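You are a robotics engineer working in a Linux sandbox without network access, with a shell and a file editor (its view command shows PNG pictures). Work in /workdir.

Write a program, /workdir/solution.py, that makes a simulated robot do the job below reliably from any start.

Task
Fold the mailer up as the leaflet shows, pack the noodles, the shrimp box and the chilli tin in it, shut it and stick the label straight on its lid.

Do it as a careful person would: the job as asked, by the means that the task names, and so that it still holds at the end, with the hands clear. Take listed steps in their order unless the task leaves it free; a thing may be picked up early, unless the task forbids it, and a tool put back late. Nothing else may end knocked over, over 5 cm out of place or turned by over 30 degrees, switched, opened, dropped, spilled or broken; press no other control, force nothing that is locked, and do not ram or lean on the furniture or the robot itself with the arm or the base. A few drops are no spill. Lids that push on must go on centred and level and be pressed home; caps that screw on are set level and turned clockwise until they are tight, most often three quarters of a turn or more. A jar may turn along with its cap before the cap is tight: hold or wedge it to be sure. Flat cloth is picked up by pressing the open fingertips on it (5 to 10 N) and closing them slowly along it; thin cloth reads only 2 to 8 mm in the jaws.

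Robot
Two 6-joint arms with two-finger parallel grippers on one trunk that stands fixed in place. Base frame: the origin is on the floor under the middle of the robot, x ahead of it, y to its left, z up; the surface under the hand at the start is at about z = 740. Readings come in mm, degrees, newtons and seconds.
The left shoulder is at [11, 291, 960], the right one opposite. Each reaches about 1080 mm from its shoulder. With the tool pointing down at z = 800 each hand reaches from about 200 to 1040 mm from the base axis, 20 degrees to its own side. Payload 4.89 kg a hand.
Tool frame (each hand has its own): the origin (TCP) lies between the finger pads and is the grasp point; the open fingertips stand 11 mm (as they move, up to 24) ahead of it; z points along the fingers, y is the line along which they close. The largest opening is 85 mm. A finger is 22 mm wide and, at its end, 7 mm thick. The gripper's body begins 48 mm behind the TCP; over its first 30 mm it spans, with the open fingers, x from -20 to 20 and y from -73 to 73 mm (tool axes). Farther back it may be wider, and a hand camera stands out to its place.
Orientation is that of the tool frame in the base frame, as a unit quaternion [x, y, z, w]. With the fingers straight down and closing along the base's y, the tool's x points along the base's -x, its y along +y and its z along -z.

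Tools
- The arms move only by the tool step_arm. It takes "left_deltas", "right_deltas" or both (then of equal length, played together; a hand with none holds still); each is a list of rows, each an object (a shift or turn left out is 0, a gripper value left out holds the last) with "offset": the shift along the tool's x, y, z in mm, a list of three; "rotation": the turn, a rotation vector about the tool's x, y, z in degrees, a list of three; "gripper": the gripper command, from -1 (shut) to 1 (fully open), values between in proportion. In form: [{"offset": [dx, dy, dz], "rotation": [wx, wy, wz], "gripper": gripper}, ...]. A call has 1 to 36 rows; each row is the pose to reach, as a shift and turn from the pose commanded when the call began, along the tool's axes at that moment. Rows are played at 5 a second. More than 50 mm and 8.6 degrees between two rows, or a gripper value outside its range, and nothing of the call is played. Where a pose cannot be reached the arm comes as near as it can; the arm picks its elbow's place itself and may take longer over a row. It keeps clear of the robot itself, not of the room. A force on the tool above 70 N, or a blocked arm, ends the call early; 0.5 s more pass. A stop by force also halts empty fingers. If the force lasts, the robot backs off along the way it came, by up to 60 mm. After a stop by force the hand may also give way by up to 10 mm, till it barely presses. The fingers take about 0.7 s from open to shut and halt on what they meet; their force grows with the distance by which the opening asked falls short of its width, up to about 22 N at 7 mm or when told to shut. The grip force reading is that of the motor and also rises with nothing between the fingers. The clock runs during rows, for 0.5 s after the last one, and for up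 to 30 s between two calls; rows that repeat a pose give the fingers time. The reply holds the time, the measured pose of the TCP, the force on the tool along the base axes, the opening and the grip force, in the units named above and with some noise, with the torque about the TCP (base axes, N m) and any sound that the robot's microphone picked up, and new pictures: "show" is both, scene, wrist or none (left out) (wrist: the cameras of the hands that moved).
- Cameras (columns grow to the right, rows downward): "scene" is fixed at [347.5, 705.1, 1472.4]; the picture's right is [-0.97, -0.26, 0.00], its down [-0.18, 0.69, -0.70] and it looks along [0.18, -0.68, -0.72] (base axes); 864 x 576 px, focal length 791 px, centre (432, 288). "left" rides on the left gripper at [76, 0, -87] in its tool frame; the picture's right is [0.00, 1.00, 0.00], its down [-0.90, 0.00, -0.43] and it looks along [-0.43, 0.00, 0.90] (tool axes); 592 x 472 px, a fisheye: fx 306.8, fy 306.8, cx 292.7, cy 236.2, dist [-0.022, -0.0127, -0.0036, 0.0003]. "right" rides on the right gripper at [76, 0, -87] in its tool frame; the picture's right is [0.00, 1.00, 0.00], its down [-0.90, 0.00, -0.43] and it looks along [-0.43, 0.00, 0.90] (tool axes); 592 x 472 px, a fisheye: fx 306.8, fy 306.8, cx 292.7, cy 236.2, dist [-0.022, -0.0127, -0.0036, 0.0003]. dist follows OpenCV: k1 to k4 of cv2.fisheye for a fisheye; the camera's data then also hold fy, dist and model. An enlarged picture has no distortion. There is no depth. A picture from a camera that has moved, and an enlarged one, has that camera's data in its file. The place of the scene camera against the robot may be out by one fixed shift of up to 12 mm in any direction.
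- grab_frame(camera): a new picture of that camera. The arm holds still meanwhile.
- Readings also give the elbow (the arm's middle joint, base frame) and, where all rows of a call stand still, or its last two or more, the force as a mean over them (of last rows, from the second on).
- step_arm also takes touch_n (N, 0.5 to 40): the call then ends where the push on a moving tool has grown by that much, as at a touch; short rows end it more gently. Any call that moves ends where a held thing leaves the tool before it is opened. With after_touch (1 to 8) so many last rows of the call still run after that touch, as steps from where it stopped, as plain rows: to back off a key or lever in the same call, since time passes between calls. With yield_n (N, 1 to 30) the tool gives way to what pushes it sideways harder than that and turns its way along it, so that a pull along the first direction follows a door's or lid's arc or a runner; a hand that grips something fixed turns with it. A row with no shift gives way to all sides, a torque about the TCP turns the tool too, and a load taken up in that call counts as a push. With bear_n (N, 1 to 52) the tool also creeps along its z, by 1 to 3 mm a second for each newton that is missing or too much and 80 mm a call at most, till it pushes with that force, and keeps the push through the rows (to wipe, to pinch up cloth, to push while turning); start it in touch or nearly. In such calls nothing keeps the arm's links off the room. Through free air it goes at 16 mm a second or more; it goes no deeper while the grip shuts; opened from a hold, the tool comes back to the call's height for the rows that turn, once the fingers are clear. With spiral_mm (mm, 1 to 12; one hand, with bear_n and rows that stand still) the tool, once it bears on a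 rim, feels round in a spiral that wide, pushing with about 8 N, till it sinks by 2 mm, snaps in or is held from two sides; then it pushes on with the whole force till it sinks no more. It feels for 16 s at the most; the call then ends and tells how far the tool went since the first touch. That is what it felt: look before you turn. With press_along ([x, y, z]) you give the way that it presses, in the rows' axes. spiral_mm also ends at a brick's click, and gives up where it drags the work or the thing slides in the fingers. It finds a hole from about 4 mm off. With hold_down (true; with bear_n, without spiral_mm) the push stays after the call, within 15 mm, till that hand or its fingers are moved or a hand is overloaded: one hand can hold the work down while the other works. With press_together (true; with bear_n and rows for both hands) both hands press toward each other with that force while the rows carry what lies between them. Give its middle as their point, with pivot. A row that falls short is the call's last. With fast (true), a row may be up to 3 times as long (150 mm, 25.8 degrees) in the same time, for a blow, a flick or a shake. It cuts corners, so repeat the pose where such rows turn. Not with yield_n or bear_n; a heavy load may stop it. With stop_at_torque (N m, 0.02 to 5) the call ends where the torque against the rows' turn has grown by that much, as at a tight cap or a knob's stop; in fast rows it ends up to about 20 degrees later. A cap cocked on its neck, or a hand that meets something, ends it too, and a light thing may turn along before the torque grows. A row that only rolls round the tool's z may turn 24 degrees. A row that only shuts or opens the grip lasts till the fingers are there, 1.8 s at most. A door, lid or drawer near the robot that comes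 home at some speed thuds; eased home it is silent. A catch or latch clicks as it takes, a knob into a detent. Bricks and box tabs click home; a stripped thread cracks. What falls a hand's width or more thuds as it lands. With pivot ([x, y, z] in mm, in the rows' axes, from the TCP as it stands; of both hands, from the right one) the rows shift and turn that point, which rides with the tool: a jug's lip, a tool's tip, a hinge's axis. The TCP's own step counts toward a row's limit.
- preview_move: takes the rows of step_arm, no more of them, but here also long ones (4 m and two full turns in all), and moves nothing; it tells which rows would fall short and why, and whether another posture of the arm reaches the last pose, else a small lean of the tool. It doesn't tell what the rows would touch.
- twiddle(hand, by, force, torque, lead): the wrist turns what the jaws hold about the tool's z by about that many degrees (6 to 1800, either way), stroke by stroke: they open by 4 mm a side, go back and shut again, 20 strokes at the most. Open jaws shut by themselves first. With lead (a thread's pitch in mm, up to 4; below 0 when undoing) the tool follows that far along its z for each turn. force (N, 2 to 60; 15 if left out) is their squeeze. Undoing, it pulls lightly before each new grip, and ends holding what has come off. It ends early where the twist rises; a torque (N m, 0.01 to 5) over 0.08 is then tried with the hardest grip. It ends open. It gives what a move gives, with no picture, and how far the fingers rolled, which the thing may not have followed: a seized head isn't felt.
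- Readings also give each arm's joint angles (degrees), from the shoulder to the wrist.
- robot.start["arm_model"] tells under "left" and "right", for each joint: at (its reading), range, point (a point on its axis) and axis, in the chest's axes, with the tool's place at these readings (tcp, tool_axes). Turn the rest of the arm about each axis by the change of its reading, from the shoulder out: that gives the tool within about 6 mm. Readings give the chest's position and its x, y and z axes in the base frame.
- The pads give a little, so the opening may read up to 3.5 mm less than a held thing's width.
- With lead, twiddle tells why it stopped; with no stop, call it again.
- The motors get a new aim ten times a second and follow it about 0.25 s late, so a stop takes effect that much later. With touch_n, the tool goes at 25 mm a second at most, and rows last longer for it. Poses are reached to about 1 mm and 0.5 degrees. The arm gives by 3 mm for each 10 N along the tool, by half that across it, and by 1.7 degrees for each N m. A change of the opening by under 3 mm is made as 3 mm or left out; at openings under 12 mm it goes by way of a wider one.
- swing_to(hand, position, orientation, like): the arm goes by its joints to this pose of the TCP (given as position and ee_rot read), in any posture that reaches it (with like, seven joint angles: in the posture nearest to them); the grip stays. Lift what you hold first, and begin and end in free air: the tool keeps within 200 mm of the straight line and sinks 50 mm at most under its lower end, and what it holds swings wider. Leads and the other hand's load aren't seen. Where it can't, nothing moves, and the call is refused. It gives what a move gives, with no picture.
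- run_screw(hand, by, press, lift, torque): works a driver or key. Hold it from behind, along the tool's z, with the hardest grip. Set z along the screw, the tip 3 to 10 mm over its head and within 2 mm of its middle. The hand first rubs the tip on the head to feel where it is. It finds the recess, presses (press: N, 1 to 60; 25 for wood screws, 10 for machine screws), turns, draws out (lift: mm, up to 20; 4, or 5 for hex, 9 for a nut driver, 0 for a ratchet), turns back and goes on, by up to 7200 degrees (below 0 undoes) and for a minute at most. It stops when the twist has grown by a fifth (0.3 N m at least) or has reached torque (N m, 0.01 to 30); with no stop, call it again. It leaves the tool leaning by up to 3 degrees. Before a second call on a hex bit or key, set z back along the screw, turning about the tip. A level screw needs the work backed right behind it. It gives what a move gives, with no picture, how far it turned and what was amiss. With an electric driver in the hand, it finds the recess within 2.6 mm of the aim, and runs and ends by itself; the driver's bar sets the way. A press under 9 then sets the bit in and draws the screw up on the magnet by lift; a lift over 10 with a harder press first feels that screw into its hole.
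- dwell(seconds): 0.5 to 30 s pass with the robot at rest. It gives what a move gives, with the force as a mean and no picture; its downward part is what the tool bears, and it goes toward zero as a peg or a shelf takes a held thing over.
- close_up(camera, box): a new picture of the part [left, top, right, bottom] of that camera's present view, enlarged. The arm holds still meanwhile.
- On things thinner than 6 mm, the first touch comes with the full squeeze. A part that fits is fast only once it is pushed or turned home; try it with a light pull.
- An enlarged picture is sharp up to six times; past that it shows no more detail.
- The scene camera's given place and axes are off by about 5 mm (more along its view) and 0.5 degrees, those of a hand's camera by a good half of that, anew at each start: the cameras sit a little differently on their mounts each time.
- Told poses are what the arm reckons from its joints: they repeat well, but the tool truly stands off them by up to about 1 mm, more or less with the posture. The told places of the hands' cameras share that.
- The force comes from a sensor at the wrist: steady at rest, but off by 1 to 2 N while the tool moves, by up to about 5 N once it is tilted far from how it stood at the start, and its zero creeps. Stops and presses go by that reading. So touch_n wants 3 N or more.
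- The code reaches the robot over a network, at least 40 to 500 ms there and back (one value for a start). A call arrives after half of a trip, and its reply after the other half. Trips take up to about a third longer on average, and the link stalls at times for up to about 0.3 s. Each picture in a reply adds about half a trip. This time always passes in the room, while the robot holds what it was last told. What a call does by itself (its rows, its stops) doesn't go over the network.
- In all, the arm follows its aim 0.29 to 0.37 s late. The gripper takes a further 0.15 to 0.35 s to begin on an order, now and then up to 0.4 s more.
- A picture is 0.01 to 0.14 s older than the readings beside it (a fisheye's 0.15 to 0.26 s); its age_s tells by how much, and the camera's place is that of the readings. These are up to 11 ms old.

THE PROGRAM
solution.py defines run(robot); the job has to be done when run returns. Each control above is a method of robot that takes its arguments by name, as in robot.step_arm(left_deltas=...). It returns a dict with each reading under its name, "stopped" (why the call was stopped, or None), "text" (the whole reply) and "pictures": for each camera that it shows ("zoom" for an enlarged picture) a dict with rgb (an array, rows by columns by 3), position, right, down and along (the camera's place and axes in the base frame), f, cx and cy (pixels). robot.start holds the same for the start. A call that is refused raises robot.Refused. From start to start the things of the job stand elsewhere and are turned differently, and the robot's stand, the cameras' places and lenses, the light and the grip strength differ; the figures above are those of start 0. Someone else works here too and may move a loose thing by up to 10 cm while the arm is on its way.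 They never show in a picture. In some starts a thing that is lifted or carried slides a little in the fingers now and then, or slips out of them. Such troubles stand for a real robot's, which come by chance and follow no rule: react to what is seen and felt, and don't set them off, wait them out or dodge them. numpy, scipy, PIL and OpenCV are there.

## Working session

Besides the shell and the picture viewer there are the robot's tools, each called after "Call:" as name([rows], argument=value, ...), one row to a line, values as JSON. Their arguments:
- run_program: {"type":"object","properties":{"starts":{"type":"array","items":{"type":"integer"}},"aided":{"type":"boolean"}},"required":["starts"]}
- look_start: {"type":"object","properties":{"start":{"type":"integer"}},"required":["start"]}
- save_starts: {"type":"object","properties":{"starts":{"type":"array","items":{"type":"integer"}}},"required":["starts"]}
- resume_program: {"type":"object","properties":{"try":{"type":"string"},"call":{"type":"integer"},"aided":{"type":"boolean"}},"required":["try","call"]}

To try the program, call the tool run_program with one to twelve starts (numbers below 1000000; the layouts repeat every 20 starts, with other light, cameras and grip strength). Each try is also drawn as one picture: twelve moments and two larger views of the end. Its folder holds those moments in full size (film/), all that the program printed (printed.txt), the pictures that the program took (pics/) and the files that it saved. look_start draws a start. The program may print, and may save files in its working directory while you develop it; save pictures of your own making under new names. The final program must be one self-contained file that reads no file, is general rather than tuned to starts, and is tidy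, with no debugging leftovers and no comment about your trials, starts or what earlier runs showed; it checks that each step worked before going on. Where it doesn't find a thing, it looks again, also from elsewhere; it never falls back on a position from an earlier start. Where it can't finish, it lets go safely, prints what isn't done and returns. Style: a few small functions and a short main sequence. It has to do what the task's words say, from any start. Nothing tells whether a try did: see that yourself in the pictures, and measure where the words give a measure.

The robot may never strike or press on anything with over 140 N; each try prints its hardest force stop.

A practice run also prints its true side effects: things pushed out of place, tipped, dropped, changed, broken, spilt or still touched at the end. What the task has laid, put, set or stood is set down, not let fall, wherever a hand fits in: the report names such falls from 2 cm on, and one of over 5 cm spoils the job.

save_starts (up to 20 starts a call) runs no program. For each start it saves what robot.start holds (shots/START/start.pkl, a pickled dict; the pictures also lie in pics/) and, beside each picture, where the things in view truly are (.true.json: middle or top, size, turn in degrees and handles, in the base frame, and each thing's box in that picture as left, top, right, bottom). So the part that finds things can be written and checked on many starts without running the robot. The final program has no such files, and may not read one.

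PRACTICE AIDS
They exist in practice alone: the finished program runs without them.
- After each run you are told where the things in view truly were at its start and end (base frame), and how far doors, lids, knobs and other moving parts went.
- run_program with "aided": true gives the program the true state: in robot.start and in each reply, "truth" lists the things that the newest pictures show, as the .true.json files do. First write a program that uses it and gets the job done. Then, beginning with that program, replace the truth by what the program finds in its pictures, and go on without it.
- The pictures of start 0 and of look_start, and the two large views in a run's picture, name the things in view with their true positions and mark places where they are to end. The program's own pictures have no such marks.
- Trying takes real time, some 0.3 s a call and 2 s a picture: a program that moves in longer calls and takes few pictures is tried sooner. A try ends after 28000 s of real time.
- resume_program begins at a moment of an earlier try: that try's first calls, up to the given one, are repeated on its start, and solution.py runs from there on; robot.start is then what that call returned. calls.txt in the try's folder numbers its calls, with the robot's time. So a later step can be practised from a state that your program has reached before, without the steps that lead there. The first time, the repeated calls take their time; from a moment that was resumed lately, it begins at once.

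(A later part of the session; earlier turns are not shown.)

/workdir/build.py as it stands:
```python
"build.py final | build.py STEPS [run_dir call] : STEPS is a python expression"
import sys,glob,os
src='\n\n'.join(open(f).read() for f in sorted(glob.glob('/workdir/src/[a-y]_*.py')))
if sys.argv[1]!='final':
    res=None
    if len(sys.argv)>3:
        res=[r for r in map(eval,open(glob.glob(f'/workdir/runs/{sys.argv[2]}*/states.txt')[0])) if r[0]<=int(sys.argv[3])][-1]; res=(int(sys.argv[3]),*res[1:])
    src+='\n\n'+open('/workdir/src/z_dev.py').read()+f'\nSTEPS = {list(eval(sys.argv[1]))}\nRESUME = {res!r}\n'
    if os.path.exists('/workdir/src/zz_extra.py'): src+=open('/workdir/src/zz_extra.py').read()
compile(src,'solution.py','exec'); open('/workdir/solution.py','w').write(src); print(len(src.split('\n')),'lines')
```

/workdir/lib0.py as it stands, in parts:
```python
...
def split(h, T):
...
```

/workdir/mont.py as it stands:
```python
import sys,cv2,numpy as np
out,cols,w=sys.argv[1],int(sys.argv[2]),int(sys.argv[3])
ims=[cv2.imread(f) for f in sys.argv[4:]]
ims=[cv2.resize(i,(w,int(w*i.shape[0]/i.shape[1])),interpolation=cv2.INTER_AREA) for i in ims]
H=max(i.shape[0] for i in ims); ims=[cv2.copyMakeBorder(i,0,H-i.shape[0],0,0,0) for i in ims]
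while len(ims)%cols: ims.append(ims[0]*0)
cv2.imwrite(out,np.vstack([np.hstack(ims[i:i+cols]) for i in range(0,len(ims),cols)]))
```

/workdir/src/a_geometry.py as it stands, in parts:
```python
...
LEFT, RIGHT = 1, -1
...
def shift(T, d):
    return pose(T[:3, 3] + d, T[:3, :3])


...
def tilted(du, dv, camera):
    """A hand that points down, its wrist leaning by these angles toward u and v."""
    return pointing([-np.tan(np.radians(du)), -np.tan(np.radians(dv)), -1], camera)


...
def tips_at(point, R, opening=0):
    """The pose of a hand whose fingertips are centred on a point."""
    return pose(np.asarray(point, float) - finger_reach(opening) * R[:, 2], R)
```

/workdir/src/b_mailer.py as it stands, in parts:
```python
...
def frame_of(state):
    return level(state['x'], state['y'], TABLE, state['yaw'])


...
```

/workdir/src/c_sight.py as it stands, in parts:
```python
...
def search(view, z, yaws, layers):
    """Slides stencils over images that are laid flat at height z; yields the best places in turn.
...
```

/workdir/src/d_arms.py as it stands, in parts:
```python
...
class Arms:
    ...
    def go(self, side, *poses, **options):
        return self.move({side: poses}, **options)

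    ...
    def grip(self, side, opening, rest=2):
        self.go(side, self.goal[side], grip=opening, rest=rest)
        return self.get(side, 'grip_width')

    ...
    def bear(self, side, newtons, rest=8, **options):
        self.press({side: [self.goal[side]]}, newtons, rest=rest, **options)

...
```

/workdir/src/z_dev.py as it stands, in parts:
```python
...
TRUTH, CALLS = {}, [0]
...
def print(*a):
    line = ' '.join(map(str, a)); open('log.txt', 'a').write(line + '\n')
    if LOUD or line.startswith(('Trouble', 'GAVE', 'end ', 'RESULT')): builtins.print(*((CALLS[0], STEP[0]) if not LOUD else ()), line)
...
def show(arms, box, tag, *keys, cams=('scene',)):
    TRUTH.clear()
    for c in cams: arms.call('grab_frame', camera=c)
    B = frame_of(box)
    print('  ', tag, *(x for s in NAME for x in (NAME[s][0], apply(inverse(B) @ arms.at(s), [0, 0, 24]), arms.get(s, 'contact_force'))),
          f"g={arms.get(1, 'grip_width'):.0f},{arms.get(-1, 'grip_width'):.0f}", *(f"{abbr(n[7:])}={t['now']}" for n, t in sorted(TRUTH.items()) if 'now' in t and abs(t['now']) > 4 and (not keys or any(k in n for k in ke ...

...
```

Call:
run_program(starts=[0,6,8,17], aided=true)

```text
start 0: the program ran to its end; ended at 422 s after 191 calls; force stops 0; side effects: none; picture: runs/063_start0/film.png
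truly, at the start (base frame, mm): mailer middle [443.0, -2.0, 741.0], turned -93.0 degrees; noodles middle [568.0, -365.0, 758.0], turned -83.0 degrees; mailer inside top [447.0, -2.0, 743.0], turned -93.0 degrees; shrimp box middle [480.0, -368.0, 758.0], turned -88.0 degrees; chilli tin middle [393.0, -381.0, 758.0], turned -85.0 degrees; label middle [519.0, 289.0, 815.0], turned -57.0 degrees; mailer left lid wing middle [644.0, 101.0, 741.0], turned to 0.0 degrees (shut 90.0, open 0.0); mailer lid middle [637.0, -14.0, 741.0], turned to -0.0 degrees (shut 90.0, open 0.0); mailer tuck flap middle [730.0, -19.0, 741.0], turned to -0.0 degrees (shut 90.0, open 0.0); mailer left back ear middle [547.0, 115.0, 741.0], turned to 0.0 degrees (shut 90.0, open 0.0); mailer back wall middle [541.0, -8.0, 741.0], turned to -0.0 degrees (shut 90.0, open 0.0); mailer right lid wing middle [630.0, -128.0, 741.0], turned to 0.0 degrees (shut 90.0, open 0.0); goods board middle [480.0, -373.0, 745.0], turned -85.0 degrees; mailer right back ear middle [532.0, -130.0, 741.0], turned to 0.0 degrees (shut 90.0, open 0.0); mailer left outer wall middle [451.0, 133.0, 741.0], turned to 0.0 degrees (shut 90.0, open 0.0); mailer left wall top middle [453.0, 172.0, 741.0], turned to 0.0 degrees (shut 90.0, open 0.0)
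truly, at the end (base frame, mm): mailer middle [449.0, -27.0, 741.0], turned -90.0 degrees; noodles middle [527.0, -321.0, 758.0], turned -86.0 degrees; mailer inside top [453.0, -27.0, 743.0], turned -90.0 degrees; shrimp box middle [479.0, -368.0, 758.0], turned -86.0 degrees; chilli tin middle [393.0, -381.0, 758.0], turned -85.0 degrees; label middle [519.0, 289.0, 815.0], turned -57.0 degrees; mailer tuck flap middle [512.0, -27.0, 967.0], turned to 0.5 degrees (shut 90.0, open 0.0); mailer left lid wing middle [511.0, 88.0, 875.0], turned to 0.1 degrees (shut 90.0, open 0.0); mailer right lid wing middle [512.0, -141.0, 875.0], turned to 0.7 degrees (shut 90.0, open 0.0); mailer lid middle [512.0, -27.0, 874.0], turned to -0.0 degrees (shut 90.0, open 0.0); mailer left wall top middle [449.0, 68.0, 814.0], turned to 93.1 degrees (shut 90.0, open 0.0); mailer right wall top middle [449.0, -122.0, 814.0], turned to 92.6 degrees (shut 90.0, open 0.0); mailer left outer wall middle [449.0, 72.0, 778.0], turned to 89.6 degrees (shut 90.0, open 0.0); mailer right outer wall middle [449.0, -125.0, 778.0], turned to 89.6 degrees (shut 90.0, open 0.0); mailer left inner wall middle [449.0, 65.0, 778.0], turned to 86.3 degrees (shut 90.0, open 0.0); mailer right inner wall middle [449.0, -118.0, 778.0], turned to 86.9 degrees (shut 90.0, open 0.0)
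truly, parts that move: mailer left lid wing turns from 90 (shut) to 0 (open) degrees: 0 at the start, 0 to 0.2 on the way, 0.1 at the end; mailer lid turns from 90 (shut) to 0 (open) degrees: -0 at the start, -6.1 to 3.8 on the way, -0 at the end; mailer tuck flap turns from 90 (shut) to 0 (open) degrees: -0 at the start, -0 to 0.5 on the way, 0.5 at the end; mailer left back ear turns from 90 (shut) to 0 (open) degrees: 0 at the start, -50.6 to 171.3 on the way, 89.6 at the end; mailer back wall turns from 90 (shut) to 0 (open) degrees: -0 at the start, -0 to 154.4 on the way, 89.6 at the end; mailer right lid wing turns from 90 (shut) to 0 (open) degrees: 0 at the start, 0 to 0.7 on the way, 0.7 at the end; mailer right back ear turns from 90 (shut) to 0 (open) degrees: 0 at the start, -50.6 to 163.2 on the way, 89.6 at the end; mailer left outer wall turns from 90 (shut) to 0 (open) degrees: 0 at the start, 0 to 90.4 on the way, 89.6 at the end
181 pack('noodles',) Trouble: the noodles slipped from the fingers.
191 pack('noodles',) GAVE UP the mailer is not seen in the shape that it should have ['inspect:1220', 'inspect:613', 'fit_mailer:1237', 'fit_mailer:335']
191 pack('noodles',) end call 191 t 421.4

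start 6: the program ran to its end; ended at 479 s after 243 calls; force stops 0; side effects: none; picture: runs/063_start6/film.png
truly, at the start (base frame, mm): mailer middle [609.0, 79.0, 741.0], turned -61.0 degrees; noodles middle [643.0, -324.0, 758.0], turned -80.0 degrees; mailer inside top [612.0, 81.0, 743.0], turned -61.0 degrees; shrimp box middle [555.0, -331.0, 758.0], turned -85.0 degrees; chilli tin middle [469.0, -349.0, 758.0], turned -82.0 degrees; label middle [587.0, 400.0, 815.0], turned -109.0 degrees; goods board middle [556.0, -336.0, 745.0], turned -82.0 degrees; mailer left outer wall middle [543.0, 197.0, 741.0], turned to 0.0 degrees (shut 90.0, open 0.0); mailer left wall top middle [524.0, 232.0, 741.0], turned to 0.0 degrees (shut 90.0, open 0.0); mailer left front ear middle [465.0, 139.0, 741.0], turned to -0.0 degrees (shut 90.0, open 0.0); mailer left inner wall middle [504.0, 266.0, 741.0], turned to 0.0 degrees (shut 90.0, open 0.0); mailer left back ear middle [633.0, 233.0, 741.0], turned to 0.0 degrees (shut 90.0, open 0.0); mailer front wall middle [524.0, 31.0, 741.0], turned to 0.0 degrees (shut 90.0, open 0.0); mailer back wall middle [695.0, 127.0, 741.0], turned to -0.0 degrees (shut 90.0, open 0.0); label feeder middle [622.0, 389.0, 777.0], turned -109.0 degrees; mailer right inner wall middle [713.0, -108.0, 741.0], turned to 0.0 degrees (shut 90.0, open 0.0)
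truly, at the end (base frame, mm): mailer middle [524.0, 37.0, 741.0], turned -90.0 degrees; noodles middle [525.0, 38.0, 751.0], turned -91.0 degrees; mailer inside top [528.0, 37.0, 743.0], turned -90.0 degrees; shrimp box middle [555.0, -331.0, 758.0], turned -85.0 degrees; chilli tin middle [469.0, -349.0, 758.0], turned -82.0 degrees; label middle [587.0, 400.0, 815.0], turned -109.0 degrees; mailer tuck flap middle [590.0, 36.0, 967.0], turned to 0.5 degrees (shut 90.0, open 0.0); mailer left lid wing middle [588.0, 151.0, 875.0], turned to 0.1 degrees (shut 90.0, open 0.0); mailer lid middle [588.0, 36.0, 874.0], turned to -1.1 degrees (shut 90.0, open 0.0); mailer left wall top middle [524.0, 132.0, 814.0], turned to 92.4 degrees (shut 90.0, open 0.0); mailer right lid wing middle [587.0, -78.0, 875.0], turned to 0.5 degrees (shut 90.0, open 0.0); mailer left outer wall middle [524.0, 135.0, 778.0], turned to 89.6 degrees (shut 90.0, open 0.0); mailer left inner wall middle [524.0, 128.0, 778.0], turned to 87.0 degrees (shut 90.0, open 0.0); mailer right wall top middle [523.0, -58.0, 815.0], turned to 90.1 degrees (shut 90.0, open 0.0); mailer front wall middle [462.0, 37.0, 778.0], turned to 89.4 degrees (shut 90.0, open 0.0); mailer back wall middle [586.0, 37.0, 778.0], turned to 89.4 degrees (shut 90.0, open 0.0)
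truly, parts that move: mailer left outer wall turns from 90 (shut) to 0 (open) degrees: 0 at the start, 0 to 90.3 on the way, 89.6 at the end; mailer left wall top turns from 90 (shut) to 0 (open) degrees: 0 at the start, 0 to 99 on the way, 92.4 at the end; mailer left front ear turns from 90 (shut) to 0 (open) degrees: -0 at the start, -64.5 to 166.5 on the way, 89.5 at the end; mailer left inner wall turns from 90 (shut) to 0 (open) degrees: 0 at the start, 0 to 110.4 on the way, 87 at the end; mailer left back ear turns from 90 (shut) to 0 (open) degrees: 0 at the start, -49.3 to 171 on the way, 89.5 at the end; mailer front wall turns from 90 (shut) to 0 (open) degrees: 0 at the start, 0 to 157.2 on the way, 89.4 at the end; mailer back wall turns from 90 (shut) to 0 (open) degrees: -0 at the start, -0 to 154.1 on the way, 89.4 at the end; mailer right inner wall turns from 90 (shut) to 0 (open) degrees: 0 at the start, -0.4 to 110.5 on the way, 89.3 at the end
186 pack('noodles',) Trouble: the noodles is not seen in the tray.
214 pack('noodles',) Trouble: the noodles is not found.
239 pack('noodles',) Trouble: the noodles is not found.
243 pack('noodles',) GAVE UP the noodles is not found ['pack:941', 'pick:916', 'find:633']
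243 pack('noodles',) end call 243 t 478.8

start 8: the program ran to its end; ended at 289 s after 137 calls; force stops 0; side effects: none; picture: runs/063_start8/film.png
truly, at the start (base frame, mm): mailer middle [440.0, 51.0, 741.0], turned -116.0 degrees; noodles middle [556.0, -299.0, 758.0], turned -93.0 degrees; mailer inside top [444.0, 49.0, 743.0], turned -116.0 degrees; shrimp box middle [469.0, -287.0, 758.0], turned -98.0 degrees; chilli tin middle [381.0, -285.0, 758.0], turned -95.0 degrees; label middle [532.0, 468.0, 815.0], turned -91.0 degrees; mailer left back ear middle [581.0, 119.0, 741.0], turned to 0.0 degrees (shut 90.0, open 0.0); mailer left outer wall middle [500.0, 172.0, 741.0], turned to 0.0 degrees (shut 90.0, open 0.0); mailer left wall top middle [517.0, 208.0, 741.0], turned to 0.0 degrees (shut 90.0, open 0.0); mailer left inner wall middle [534.0, 243.0, 741.0], turned to 0.0 degrees (shut 90.0, open 0.0); mailer back wall middle [529.0, 8.0, 741.0], turned to -0.0 degrees (shut 90.0, open 0.0); mailer left lid wing middle [665.0, 68.0, 741.0], turned to 0.0 degrees (shut 90.0, open 0.0); mailer left front ear middle [407.0, 204.0, 741.0], turned to -0.0 degrees (shut 90.0, open 0.0); mailer lid middle [615.0, -35.0, 741.0], turned to -0.0 degrees (shut 90.0, open 0.0); goods board middle [468.0, -292.0, 745.0], turned -95.0 degrees; mailer front wall middle [353.0, 94.0, 741.0], turned to 0.0 degrees (shut 90.0, open 0.0)
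truly, at the end (base frame, mm): mailer middle [434.0, 84.0, 741.0], turned -94.0 degrees; noodles middle [556.0, -299.0, 758.0], turned -93.0 degrees; mailer inside top [438.0, 83.0, 743.0], turned -94.0 degrees; shrimp box middle [469.0, -287.0, 758.0], turned -98.0 degrees; chilli tin middle [381.0, -285.0, 758.0], turned -95.0 degrees; label middle [532.0, 468.0, 815.0], turned -91.0 degrees; mailer tuck flap middle [514.0, 78.0, 966.0], turned to 0.7 degrees (shut 90.0, open 0.0); mailer right lid wing middle [498.0, -36.0, 874.0], turned to 1.3 degrees (shut 90.0, open 0.0); mailer left lid wing middle [515.0, 192.0, 874.0], turned to 0.1 degrees (shut 90.0, open 0.0); mailer lid middle [507.0, 78.0, 874.0], turned to 0.7 degrees (shut 90.0, open 0.0); mailer right inner wall middle [426.0, -24.0, 815.0], turned to 62.6 degrees (shut 90.0, open 0.0); mailer right wall top middle [423.0, -59.0, 802.0], turned to 50.9 degrees (shut 90.0, open 0.0); mailer right back ear middle [464.0, -16.0, 779.0], turned to 85.9 degrees (shut 90.0, open 0.0); mailer right front ear middle [387.0, -10.0, 780.0], turned to 86.2 degrees (shut 90.0, open 0.0); mailer right outer wall middle [425.0, -37.0, 770.0], turned to 51.2 degrees (shut 90.0, open 0.0); mailer left back ear middle [515.0, 200.0, 776.0], turned to -15.1 degrees (shut 90.0, open 0.0)
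truly, parts that move: mailer left back ear turns from 90 (shut) to 0 (open) degrees: 0 at the start, -47.7 to 0.1 on the way, -15.1 at the end; mailer left outer wall turns from 90 (shut) to 0 (open) degrees: 0 at the start, 0 to 1.2 on the way, 0 at the end; mailer left wall top turns from 90 (shut) to 0 (open) degrees: 0 at the start, 0 to 0.3 on the way, 0.3 at the end; mailer left inner wall turns from 90 (shut) to 0 (open) degrees: 0 at the start, 0 to 0.2 on the way, 0.2 at the end; mailer back wall turns from 90 (shut) to 0 (open) degrees: -0 at the start, -0 to 153.6 on the way, 84.5 at the end; mailer left lid wing turns from 90 (shut) to 0 (open) degrees: 0 at the start, 0 to 0.1 on the way, 0.1 at the end; mailer left front ear turns from 90 (shut) to 0 (open) degrees: -0 at the start, -67.9 to -0 on the way, -31.3 at the end; mailer lid turns from 90 (shut) to 0 (open) degrees: -0 at the start, -4.7 to 1 on the way, 0.7 at the end
128 fold_side(-1,) Trouble: the right tabs do not click in.
137 fold_side(-1,) GAVE UP the mailer is not seen in the shape that it should have ['inspect:1220', 'inspect:613', 'fit_mailer:1237', 'fit_mailer:335']
137 fold_side(-1,) end call 137 t 289.0

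start 17: the program ran to its end; ended at 521 s after 210 calls; force stops 0; side effects: none; picture: runs/063_start17/film.png
truly, at the start (base frame, mm): mailer middle [415.0, 64.0, 741.0], turned -91.0 degrees; noodles middle [382.0, -327.0, 758.0], turned 88.0 degrees; mailer inside top [419.0, 64.0, 743.0], turned -91.0 degrees; shrimp box middle [469.0, -339.0, 758.0], turned 83.0 degrees; chilli tin middle [558.0, -341.0, 758.0], turned 86.0 degrees; label middle [458.0, 400.0, 815.0], turned -91.0 degrees; mailer left lid wing middle [611.0, 175.0, 741.0], turned to 0.0 degrees (shut 90.0, open 0.0); mailer left back ear middle [514.0, 185.0, 741.0], turned to 0.0 degrees (shut 90.0, open 0.0); mailer lid middle [610.0, 61.0, 741.0], turned to -0.0 degrees (shut 90.0, open 0.0); mailer tuck flap middle [702.0, 60.0, 741.0], turned to -0.0 degrees (shut 90.0, open 0.0); label feeder middle [495.0, 399.0, 777.0], turned -91.0 degrees; mailer back wall middle [513.0, 62.0, 741.0], turned to -0.0 degrees (shut 90.0, open 0.0); mailer left wall top middle [418.0, 239.0, 741.0], turned to 0.0 degrees (shut 90.0, open 0.0); mailer left outer wall middle [417.0, 199.0, 741.0], turned to 0.0 degrees (shut 90.0, open 0.0); mailer left inner wall middle [418.0, 278.0, 741.0], turned to 0.0 degrees (shut 90.0, open 0.0); mailer right lid wing middle [608.0, -53.0, 741.0], turned to 0.0 degrees (shut 90.0, open 0.0)
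truly, at the end (base frame, mm): mailer middle [449.0, 49.0, 741.0], turned -90.0 degrees; noodles middle [451.0, 50.0, 751.0], turned 90.0 degrees; mailer inside top [453.0, 49.0, 743.0], turned -90.0 degrees; shrimp box middle [450.0, 54.0, 768.0], turned 89.0 degrees; chilli tin middle [450.0, 46.0, 784.0], turned 85.0 degrees; label middle [458.0, 399.0, 815.0], turned -91.0 degrees; mailer tuck flap middle [515.0, 49.0, 967.0], turned to 0.7 degrees (shut 90.0, open 0.0); mailer left lid wing middle [513.0, 163.0, 875.0], turned to -1.4 degrees (shut 90.0, open 0.0); mailer right lid wing middle [485.0, -36.0, 875.0], turned to 94.8 degrees (shut 90.0, open 0.0); mailer lid middle [513.0, 49.0, 874.0], turned to -1.4 degrees (shut 90.0, open 0.0); mailer right wall top middle [448.0, -46.0, 814.0], turned to 92.1 degrees (shut 90.0, open 0.0); mailer left wall top middle [449.0, 144.0, 814.0], turned to 93.3 degrees (shut 90.0, open 0.0); mailer left outer wall middle [449.0, 147.0, 778.0], turned to 89.6 degrees (shut 90.0, open 0.0); mailer right outer wall middle [448.0, -50.0, 778.0], turned to 89.6 degrees (shut 90.0, open 0.0); mailer right inner wall middle [448.0, -43.0, 778.0], turned to 87.3 degrees (shut 90.0, open 0.0); mailer left inner wall middle [449.0, 140.0, 778.0], turned to 86.1 degrees (shut 90.0, open 0.0)
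truly, parts that move: mailer left lid wing turns from 90 (shut) to 0 (open) degrees: 0 at the start, -1.5 to 0.1 on the way, -1.4 at the end; mailer left back ear turns from 90 (shut) to 0 (open) degrees: 0 at the start, -49 to 172 on the way, 89.6 at the end; mailer lid turns from 90 (shut) to 0 (open) degrees: -0 at the start, -5.6 to 1 on the way, -1.4 at the end; mailer tuck flap turns from 90 (shut) to 0 (open) degrees: -0 at the start, -0 to 0.8 on the way, 0.7 at the end; mailer back wall turns from 90 (shut) to 0 (open) degrees: -0 at the start, -0 to 154 on the way, 89.5 at the end; mailer left wall top turns from 90 (shut) to 0 (open) degrees: 0 at the start, 0 to 99.5 on the way, 93.3 at the end; mailer left outer wall turns from 90 (shut) to 0 (open) degrees: 0 at the start, 0 to 90.4 on the way, 89.6 at the end; mailer left inner wall turns from 90 (shut) to 0 (open) degrees: 0 at the start, 0 to 109.3 on the way, 86.1 at the end
207 fold_wing(-1,) Trouble: the mailer is not seen in the shape that it should have.
210 fold_wing(-1,) GAVE UP the mailer is not seen in the shape that it should have ['inspect:1220', 'inspect:613', 'fit_mailer:1237', 'fit_mailer:335']
210 fold_wing(-1,) end call 210 t 519.4
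```

```bash
cd /workdir; for k in 0 6 8 17; do echo "--- $k"; grep -v "^  see.*mf 0.0[01].\/1" runs/063_start$k/log.txt | cut -c1-230 | tail -n +6 | tail -22; done
```

```text
--- 0
== fold_front [283.   -2.3] call 7 t 14.4
  lidcheck [0.] None None
  lidcheck [0. 0.] None None
  see 19 [404.7  -2.2  -1.2] err [ 1.7 -0.2 -0.2] mf 0.013/2 0.7s
  lidcheck [0.] None None
  lidcheck [0.] None 0.0
== fold_back [440] call 35 t 79.0
== fold_side [ -1.  440.   -2.3] call 69 t 167.9
     102 heard: click, click
== fold_side [  1.  440.  -96.5] call 109 t 258.5
    stop 138 stopped in row 3 (left hand): the held thing left the tool; the commanded pose is now the measured o
     148 heard: click, click
== place_tray [450.  -27.3] call 155 t 356.8
== pack ['noodles' '3'] call 165 t 373.1
  spot 175 noodles None None
  spot 177 noodles [ 575.  -364.   750.     6.     0.7] [ 7.  1. -1.]
    stop 181 stopped in row 6 (right hand): the held thing left the tool; the commanded pose is now the measured 
Trouble: the noodles slipped from the fingers.
    stop 183 stopped in row 2 (left hand): the held thing left the tool; the commanded pose is now the measured o
    misfit 191 [0.07100000232458115, 0.07100000232458115, 0.07199999690055847, 0.07199999690055847, 0.13500000536441803, 0.13500000536441803, 0.16300000250339508, 0.16300000250339508, 0.12399999797344208, 0.12399999797344208] {'x'
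GAVE UP the mailer is not seen in the shape that it should have ['inspect:1220', 'inspect:613', 'fit_mailer:1237', 'fit_mailer:335']
end call 191 t 421.4
--- 6
== pack ['noodles' '3'] call 164 t 339.8
  spot 174 noodles None None
  spot 176 noodles None None
  spot 178 noodles [ 647.  -325.   750.    10.     0.6] [ 4. -1.  0.]
Trouble: the noodles is not seen in the tray.
    stop 188 stopped in row 2 (left hand): the held thing left the tool; the commanded pose is now the measured o
  spot 206 noodles None None
  spot 208 noodles None None
  spot 210 noodles None None
  spot 212 noodles None None
  spot 214 noodles None None
Trouble: the noodles is not found.
    stop 216 stopped in row 2 (left hand): the held thing left the tool; the commanded pose is now the measured o
  spot 231 noodles None None
  spot 233 noodles None None
  spot 235 noodles None None
  spot 237 noodles None None
  spot 239 noodles None None
Trouble: the noodles is not found.
    stop 241 stopped in row 2 (left hand): the held thing left the tool; the commanded pose is now the measured o
GAVE UP the noodles is not found ['pack:941', 'pick:916', 'find:633']
end call 243 t 478.8
--- 8
  plan [ 284.  -204.   408.9] mounts [[1.2, -2.7, 3.8, -0.1, -0.0, 0.2], [3.2, 2.8, 4.1, -0.2, -0.1, 0.2]]
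== fold_front [284  86] call 7 t 12.4
  lidcheck [0.] None None
  lidcheck [0.4 0. ] None None
  see 19 [407.7  83.7  -5.9] err [1.7 0.7 0.1] mf 0.009/2 0.7s
  lidcheck [0.] None None
  lidcheck [0.] None None
  lidcheck [0.] None 0.0
== fold_back [440] call 38 t 75.4
== fold_side [ -1 440  86] call 72 t 159.2
Trouble: the right tabs do not click in.
    misfit 137 [0.12600000202655792, 0.12600000202655792, 0.12600000202655792, 0.12600000202655792, 0.12600000202655792, 0.12600000202655792, 0.12600000202655792, 0.12600000202655792, 0.12600000202655792, 0.12600000202655792] {'x'
GAVE UP the mailer is not seen in the shape that it should have ['inspect:1220', 'inspect:613', 'fit_mailer:1237', 'fit_mailer:335']
end call 137 t 289.0
--- 17
  lidcheck [0.] None None
  lidcheck [0.] None 0.0
== fold_back [440] call 35 t 84.1
== fold_side [ -1 440  41] call 69 t 178.5
     102 heard: click, click
== fold_side [  1.  440.   10.9] call 109 t 277.7
     140 heard: click, click
== place_tray [450.   45.9] call 147 t 363.6
== pack ['noodles' '3'] call 157 t 381.3
  spot 167 noodles None None
  spot 169 noodles [ 386.  -328.   750.    -2.     0.7] [ 4. -1.  0.]
== pack ['shrimp box' '20'] call 177 t 429.0
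  spot 179 shrimp box [ 470.  -343.   750.    -6.     0.7] [ 1. -4.  1.]
== pack ['chilli tin' '36'] call 187 t 456.0
  spot 189 chilli tin [ 560.  -337.   750.     0.     0.9] [2. 4. 4.]
== fold_wing [-1] call 197 t 480.9
    stop 204 stopped in row 3 (left hand): the held thing left the tool; the commanded pose is now the measured o
    misfit 207 [0.08799999952316284, 0.11900000274181366, 0.08799999952316284, 0.08799999952316284, 0.08799999952316284, 0.08799999952316284, 0.08799999952316284, 0.1120000034570694, 0.08799999952316284, 0.09700000286102295] {'x':
Trouble: the mailer is not seen in the shape that it should have.
    misfit 210 [0.1550000011920929, 0.1550000011920929, 0.1899999976158142, 0.1899999976158142, 0.15399999916553497, 0.15399999916553497, 0.20900000631809235, 0.20900000631809235, 0.23600000143051147, 0.23600000143051147] {'x': 45
GAVE UP the mailer is not seen in the shape that it should have ['inspect:1220', 'inspect:613', 'fit_mailer:1237', 'fit_mailer:335']
end call 210 t 519.4grep: warning: stray \ before /
grep: warning: stray \ before /
grep: warning: stray \ before /
grep: warning: stray \ before /
```

```bash
cd /workdir && for k in 0 6 17; do echo $k $(ls runs/063_start$k/pics | grep png | tail -$((k==6?32:10)) | tr '\n' ' '); done; cat > tmp/sel.py <<'EOF'
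"sel.py cols width run:n ... -> tmp/o.png"
import sys,glob,os
fs=[glob.glob(f"/workdir/runs/{a.split(':')[0]}*/pics/{int(a.split(':')[1]):03d}_*.png")[0] for a in sys.argv[3:]]
os.system(f"python /workdir/mont.py /workdir/tmp/o.png {sys.argv[1]} {sys.argv[2]} "+' '.join(fs))
EOF
```

```text
0 192_left.png 200_left.png 201_right.png 204_right.png 208_right.png 209_right.png 212_right.png 214_right.png 228_left.png 229_right.png
6 186_left.png 187_right.png 189_left.png 197_left.png 198_right.png 201_right.png 205_right.png 206_right.png 208_right.png 211_right.png 213_right.png 222_right.png 231_left.png 232_right.png 236_right.png 240_right.png 241_right.png 243_right.png 245_right.png 247_right.png 250_right.png 252_right.png 258_left.png 259_right.png 262_right.png 267_right.png 268_right.png 270_right.png 272_right.png 274_right.png 276_right.png 278_right.png
17 205_right.png 214_right.png 216_right.png 225_right.png 227_right.png 236_right.png 246_left.png 247_right.png 249_left.png 250_right.png
```

```bash
cd /workdir && python tmp/sel.py 4 400 063_start0:212 063_start0:214 063_start0:228 063_start0:229 063_start6:208 063_start6:211 063_start6:222 063_start6:232 063_start17:246 063_start17:247 063_start17:249 063_start17:250
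```

```text
(no output)
```

View /workdir/tmp/o.png

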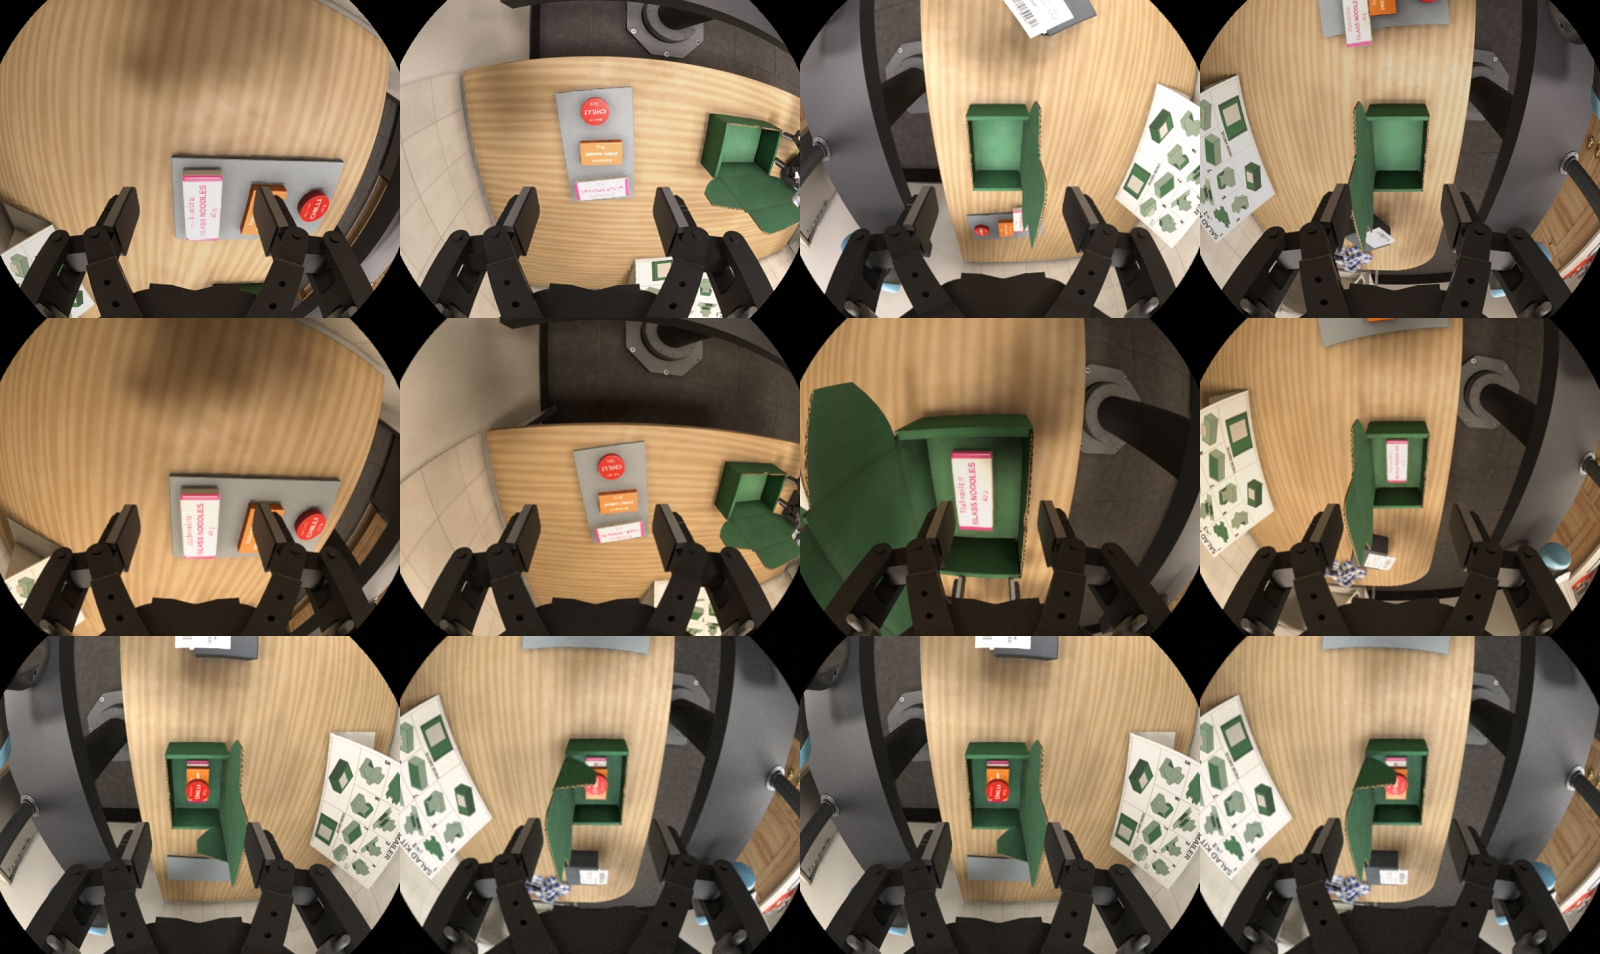

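```bash
cd /workdir && grep "see" runs/063_start8/log.txt | tail -3; sed -n 92,102p runs/063_start8/calls.txt | tr '\n' ';'; cat > src/zz_extra.py <<'EOF'
LOUD = True
def EXTRA(arms, box):
    box.update(BOX); B = frame_of(box); side = RIGHT
    def S(tag): show(arms, box, tag, 'right', 'back wall', 'front wall', cams=('scene', 'right', 'left')); print('      ', np.array(TRUTH['mailer']['centre']), TRUTH['mailer']['yaw'])
    def astride(v, h):
        return B @ tips_at((22, side * v, h), tilted(-30, 0, -X))
    S('start')
    arms.go(side, astride(94.7, 20)); S('down')
    arms.grip(side, 26, 1); S('26')
    arms.go(side, *(astride(v, h) for v, h in ((99, 24), (102, 28), (105, 32), (105, 35))), step=3, rest=1); S('dragged')
    arms.go(side, astride(95, 35), grip=0, rest=3); S('shut')
    arms.bear(side, 50, 12); S('50')
    arms.go(side, shift(arms.goal[side], -3 * Z), rest=8); S('+3')
EOF
python - <<'EOF'
import re
l=[l for l in open('/workdir/runs/063_start8/log.txt') if l.startswith('  see')][-1]
x,y,yaw=map(float,re.search(r'\[(.*?)\]',l)[1].split())
open('/workdir/src/zz_extra.py','a').write(f'BOX = dict(x={x}, y={y}, yaw={yaw})\n')
EOF
python build.py '[]' 063_start8 100
```

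```text
  see 74 [439.   87.6   1.1] err [1.  0.6 0.1] mf 0.001/1 0.2s
  see 79 [440.9  84.9  -0.2] err [ 0.9  0.9 -0.2] mf 0.001/1 0.3s
GAVE UP the mailer is not seen in the shape that it should have ['inspect:1220', 'inspect:613', 'fit_mailer:1237', 'fit_mailer:335']
92 200.6 s step_arm;93 202.9 s step_arm;94 205.6 s step_arm;95 213.5 s step_arm;96 215.0 s step_arm;97 216.5 s step_arm;98 219.0 s step_arm;99 221.1 s step_arm;100 222.0 s step_arm;101 222.9 s step_arm;102 224.8 s step_arm;1297 lines
```

Call:
resume_program(try="063_start8", call=100, aided=true)

```text
start 8: the program ran to its end; ended at 239 s after 28 calls; force stops 0; side effects: kit box front is still touched; kit box right side is still touched; kit box right inner is still touched; picture: runs/064_start8/film.png
truly, at the start (base frame, mm): mailer middle [440.0, 51.0, 741.0], turned -116.0 degrees; noodles middle [556.0, -299.0, 758.0], turned -93.0 degrees; mailer inside top [444.0, 49.0, 743.0], turned -116.0 degrees; shrimp box middle [469.0, -287.0, 758.0], turned -98.0 degrees; chilli tin middle [381.0, -285.0, 758.0], turned -95.0 degrees; label middle [532.0, 468.0, 815.0], turned -91.0 degrees; mailer left back ear middle [581.0, 119.0, 741.0], turned to 0.0 degrees (shut 90.0, open 0.0); mailer left outer wall middle [500.0, 172.0, 741.0], turned to 0.0 degrees (shut 90.0, open 0.0); mailer left wall top middle [517.0, 208.0, 741.0], turned to 0.0 degrees (shut 90.0, open 0.0); mailer left inner wall middle [534.0, 243.0, 741.0], turned to 0.0 degrees (shut 90.0, open 0.0); mailer back wall middle [529.0, 8.0, 741.0], turned to -0.0 degrees (shut 90.0, open 0.0); mailer left lid wing middle [665.0, 68.0, 741.0], turned to 0.0 degrees (shut 90.0, open 0.0); mailer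 left front ear middle [407.0, 204.0, 741.0], turned to -0.0 degrees (shut 90.0, open 0.0); mailer lid middle [615.0, -35.0, 741.0], turned to -0.0 degrees (shut 90.0, open 0.0); goods board middle [468.0, -292.0, 745.0], turned -95.0 degrees; mailer front wall middle [353.0, 94.0, 741.0], turned to 0.0 degrees (shut 90.0, open 0.0)
truly, at the end (base frame, mm): mailer middle [441.0, 85.0, 741.0], turned -90.0 degrees; noodles middle [556.0, -299.0, 758.0], turned -93.0 degrees; mailer inside top [445.0, 85.0, 743.0], turned -90.0 degrees; shrimp box middle [469.0, -287.0, 758.0], turned -98.0 degrees; chilli tin middle [381.0, -285.0, 758.0], turned -95.0 degrees; label middle [532.0, 468.0, 815.0], turned -91.0 degrees; mailer right inner wall middle [440.0, -7.0, 781.0], turned to 109.7 degrees (shut 90.0, open 0.0); mailer right outer wall middle [440.0, -13.0, 778.0], turned to 89.9 degrees (shut 90.0, open 0.0); mailer right wall top middle [440.0, -10.0, 816.0], turned to 70.3 degrees (shut 90.0, open 0.0); mailer right back ear middle [476.0, -10.0, 779.0], turned to 89.6 degrees (shut 90.0, open 0.0); mailer right front ear middle [407.0, -10.0, 776.0], turned to 89.6 degrees (shut 90.0, open 0.0); mailer front wall middle [380.0, 85.0, 778.0], turned to 91.1 degrees (shut 90.0, open 0.0); mailer left front ear middle [366.0, 204.0, 777.0], turned to -31.3 degrees (shut 90.0, open 0.0); mailer right lid wing middle [510.0, -30.0, 874.0], turned to 1.4 degrees (shut 90.0, open 0.0); mailer back wall middle [505.0, 84.0, 778.0], turned to 85.8 degrees (shut 90.0, open 0.0); mailer left outer wall middle [442.0, 220.0, 742.0], turned to 0.6 degrees (shut 90.0, open 0.0)
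truly, parts that move: mailer left back ear turns from 90 (shut) to 0 (open) degrees: 0 at the start, -47.7 to 0.1 on the way, -10.7 at the end; mailer left outer wall turns from 90 (shut) to 0 (open) degrees: 0 at the start, 0 to 1.3 on the way, 0.6 at the end; mailer left wall top turns from 90 (shut) to 0 (open) degrees: 0 at the start, 0 to 0.3 on the way, 0.3 at the end; mailer left inner wall turns from 90 (shut) to 0 (open) degrees: 0 at the start, 0 to 0.2 on the way, 0.2 at the end; mailer back wall turns from 90 (shut) to 0 (open) degrees: -0 at the start, -0 to 153.6 on the way, 85.8 at the end; mailer left lid wing turns from 90 (shut) to 0 (open) degrees: 0 at the start, 0 to 0.1 on the way, 0.1 at the end; mailer left front ear turns from 90 (shut) to 0 (open) degrees: -0 at the start, -67.9 to -0 on the way, -31.3 at the end; mailer lid turns from 90 (shut) to 0 (open) degrees: -0 at the start, -4.7 to 1 on the way, 0.7 at the end
   start l [-60.4  44.9  47.5] [0.5 2.8 5. ] r [ 21.2 -94.2  29. ] [-1.2  1.9 -0.8] g=3,85 BW=85.9 FW=91.1 RBE=89.6 RFE=89.6 RIW=35.6 ROW=90.0 RWT=98.3
       [441.  85. 742.] -90.0
   down l [-60.5  45.   47.5] [0.  3.4 5.4] r [ 22.  -94.1  20.6] [-2.   1.1  1.1] g=3,85 BW=85.9 FW=91.1 RFE=89.6 RIW=41.5 ROW=90.0 RWT=98.5
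       [441.  85. 742.] -90.0
   26 l [-59.6  42.5  47.2] [ 4.4 -6.4  3.1] r [ 20.4 -91.1  21. ] [-5.1 11.7  0.5] g=3,28 BW=85.9 FW=91.0 RBE=89.5 RFE=89.5 RIW=67.5 ROW=89.3 RWT=95.6
       [442.  81. 741.] -91.0
   dragged l [-59.8  42.2  48.6] [ 2.1 -6.2  6.6] r [  21.1 -102.4   33.2] [-3.   9.1 -4.7] g=3,27 BW=85.9 FW=91.1 RBE=89.5 RFE=89.5 RIW=96.6 ROW=89.4 RWT=75.1
       [441.  79. 744.] -92.0
   shut l [-60.5  45.5  47.8] [0.2 3.7 5.2] r [ 22.5 -95.4  33.2] [ 0.5 -1.5 -0.9] g=3,9 BW=85.8 FW=91.1 RBE=89.6 RFE=89.6 RIW=110.6 ROW=90.0 RWT=69.4
       [441.  84. 742.] -90.0
   50 l [-60.6  45.6  47.3] [1.7 3.  3.9] r [ 22.7 -95.5  30.8] [-4.6 -9.5 49.7] g=3,9 BW=85.8 FW=91.1 RBE=89.6 RFE=89.6 RIW=110.1 ROW=90.0 RWT=70.0
       [441.  85. 741.] -90.0
   +3 l [-60.7  45.6  47.3] [1.8 3.4 3.5] r [ 22.8 -95.2  29.8] [ -4.8 -10.2  53.2] g=3,9 BW=85.8 FW=91.1 RBE=89.6 RFE=89.6 RIW=109.7 ROW=89.9 RWT=70.3
       [441.  85. 741.] -90.0
end call 128 t 238.2
```

```bash
cd /workdir && python - <<'EOF'
s=open('/workdir/src/zz_extra.py').read()
a=s.index("    S('start')"); b=s.index("BOX = ")
s=s[:a]+"""    arms.go(side, astride(94.7, 20))
    arms.grip(side, 26, 1)
    arms.go(side, *(astride(v, h) for v, h in ((99, 24), (102, 28), (105, 32), (105, 35))), step=3, rest=1)
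    arms.go(side, astride(95, 35), grip=0, rest=3); S('shut')
    arms.grip(side, 12.5, 2); S('12.5')
    arms.go(side, astride(95, 15), step=3, touch_n=8); S('down')
    for n in (15, 25, 35, 45):
        arms.bear(side, n, 6); S(str(n))
        if arms.clicks: return
    arms.grip(side, 0, 3); S('shut')
    arms.bear(side, 50, 12); S('50')
"""+s[b:]
s=s.replace("; print('      ', np.array(TRUTH['mailer']['centre']), TRUTH['mailer']['yaw'])","").replace("'right', 'back wall', 'front wall', cams","'right inner', 'right outer', 'right wall', 'back wall', cams")
open('/workdir/src/zz_extra.py','w').write(s)
EOF
python build.py '[]' 063_start8 100
```

```text
1301 lines
```

Call:
resume_program(try="063_start8", call=100, aided=true)

```text
start 8: the program ran to its end; ended at 250 s after 40 calls; force stops 0; side effects: kit box front is still touched; kit box right side is still touched; kit box right roll is still touched; kit box right inner is still touched; picture: runs/065_start8/film.png
truly, at the start (base frame, mm): mailer middle [440.0, 51.0, 741.0], turned -116.0 degrees; noodles middle [556.0, -299.0, 758.0], turned -93.0 degrees; mailer inside top [444.0, 49.0, 743.0], turned -116.0 degrees; shrimp box middle [469.0, -287.0, 758.0], turned -98.0 degrees; chilli tin middle [381.0, -285.0, 758.0], turned -95.0 degrees; label middle [532.0, 468.0, 815.0], turned -91.0 degrees; mailer left back ear middle [581.0, 119.0, 741.0], turned to 0.0 degrees (shut 90.0, open 0.0); mailer left outer wall middle [500.0, 172.0, 741.0], turned to 0.0 degrees (shut 90.0, open 0.0); mailer left wall top middle [517.0, 208.0, 741.0], turned to 0.0 degrees (shut 90.0, open 0.0); mailer left inner wall middle [534.0, 243.0, 741.0], turned to 0.0 degrees (shut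 90.0, open 0.0); mailer back wall middle [529.0, 8.0, 741.0], turned to -0.0 degrees (shut 90.0, open 0.0); mailer left lid wing middle [665.0, 68.0, 741.0], turned to 0.0 degrees (shut 90.0, open 0.0); mailer left front ear middle [407.0, 204.0, 741.0], turned to -0.0 degrees (shut 90.0, open 0.0); mailer lid middle [615.0, -35.0, 741.0], turned to -0.0 degrees (shut 90.0, open 0.0); goods board middle [468.0, -292.0, 745.0], turned -95.0 degrees; mailer front wall middle [353.0, 94.0, 741.0], turned to 0.0 degrees (shut 90.0, open 0.0)
truly, at the end (base frame, mm): mailer middle [440.0, 85.0, 742.0], turned -90.0 degrees; noodles middle [556.0, -299.0, 758.0], turned -93.0 degrees; mailer inside top [444.0, 85.0, 743.0], turned -90.0 degrees; shrimp box middle [469.0, -287.0, 758.0], turned -98.0 degrees; chilli tin middle [381.0, -285.0, 758.0], turned -95.0 degrees; label middle [532.0, 468.0, 815.0], turned -91.0 degrees; mailer right inner wall middle [440.0, -7.0, 781.0], turned to 109.3 degrees (shut 90.0, open 0.0); mailer right outer wall middle [440.0, -14.0, 778.0], turned to 89.9 degrees (shut 90.0, open 0.0); mailer right back ear middle [476.0, -11.0, 779.0], turned to 89.6 degrees (shut 90.0, open 0.0); mailer right wall top middle [440.0, -11.0, 816.0], turned to 69.5 degrees (shut 90.0, open 0.0); mailer right front ear middle [407.0, -10.0, 776.0], turned to 89.6 degrees (shut 90.0, open 0.0); mailer front wall middle [379.0, 85.0, 778.0], turned to 91.1 degrees (shut 90.0, open 0.0); mailer left front ear middle [365.0, 203.0, 778.0], turned to -31.3 degrees (shut 90.0, open 0.0); mailer back wall middle [505.0, 84.0, 778.0], turned to 85.7 degrees (shut 90.0, open 0.0); mailer right lid wing middle [510.0, -30.0, 874.0], turned to 1.4 degrees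 (shut 90.0, open 0.0); mailer left outer wall middle [441.0, 220.0, 743.0], turned to 0.5 degrees (shut 90.0, open 0.0)
truly, parts that move: mailer left back ear turns from 90 (shut) to 0 (open) degrees: 0 at the start, 0 to 0 on the way, 0 at the end; mailer left outer wall turns from 90 (shut) to 0 (open) degrees: 0 at the start, 0 to 1.3 on the way, 0.5 at the end; mailer left wall top turns from 90 (shut) to 0 (open) degrees: 0 at the start, 0 to 0 on the way, 0 at the end; mailer left inner wall turns from 90 (shut) to 0 (open) degrees: 0 at the start, 0 to 0 on the way, 0 at the end; mailer back wall turns from 90 (shut) to 0 (open) degrees: -0 at the start, -0 to 85.9 on the way, 85.7 at the end; mailer left lid wing turns from 90 (shut) to 0 (open) degrees: 0 at the start, 0 to 0 on the way, 0 at the end; mailer left front ear turns from 90 (shut) to 0 (open) degrees: -0 at the start, -31.3 to -0 on the way, -31.3 at the end; mailer lid turns from 90 (shut) to 0 (open) degrees: -0 at the start, -0 to 0.7 on the way, 0.7 at the end
   shut l [-60.9  45.7  47.7] [-0.5  3.1  5.8] r [ 22.2 -95.5  33.2] [-0.2 -0.7 -0.8] g=3,9 BW=85.8 RIW=110.7 ROW=90.0 RWT=69.4
   12.5 l [-61.   45.5  47.1] [ 2.2 -0.4  4.2] r [ 21.6 -94.   34.7] [-2.7  3.4 -2.1] g=3,13 BW=85.8 RIW=105.0 ROW=89.7 RWT=70.4
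   down l [-60.8  45.1  47.6] [1.7 1.8 0.7] r [ 22.  -94.2  32.5] [-1.5  1.2 -2.7] g=3,13 BW=85.8 RIW=105.0 ROW=89.7 RWT=70.4
   15 l [-60.8  45.   47.2] [ 1.9  0.  -2.7] r [ 22.1 -93.5  21.7] [-2.3  1.8  9.1] g=3,14 BW=85.7 RIW=105.2 ROW=89.7 RWT=70.3
   25 l [-60.9  45.   47.2] [ 1.4  1.7 -1.5] r [ 21.9 -93.8  20.6] [-2.7 -0.4 24.5] g=3,14 BW=85.7 RIW=105.2 ROW=89.7 RWT=70.4
   35 l [-60.9  45.   47.2] [ 2.   1.5 -1.7] r [ 21.8 -93.8  20.2] [-5.1  0.4 34.5] g=3,14 BW=85.7 RIW=105.3 ROW=89.7 RWT=70.5
   45 l [-61.   45.   47.2] [ 1.9  1.5 -1.9] r [ 21.6 -93.6  19.9] [-5.1 -0.9 44.1] g=3,14 BW=85.7 RIW=105.3 ROW=89.7 RWT=70.5
   shut l [-61.2  44.9  47.3] [-0.1  3.6  0.3] r [ 21.3 -94.7  19.4] [-3.  -3.9 49.6] g=3,11 BW=85.7 RIW=108.8 ROW=89.9 RWT=69.6
   50 l [-61.1  45.   47.4] [-1.5  1.7  1.5] r [ 21.1 -94.7  19.1] [-2.3  0.4 42.8] g=3,11 BW=85.7 RIW=109.3 ROW=89.9 RWT=69.5
end call 140 t 249.8
```

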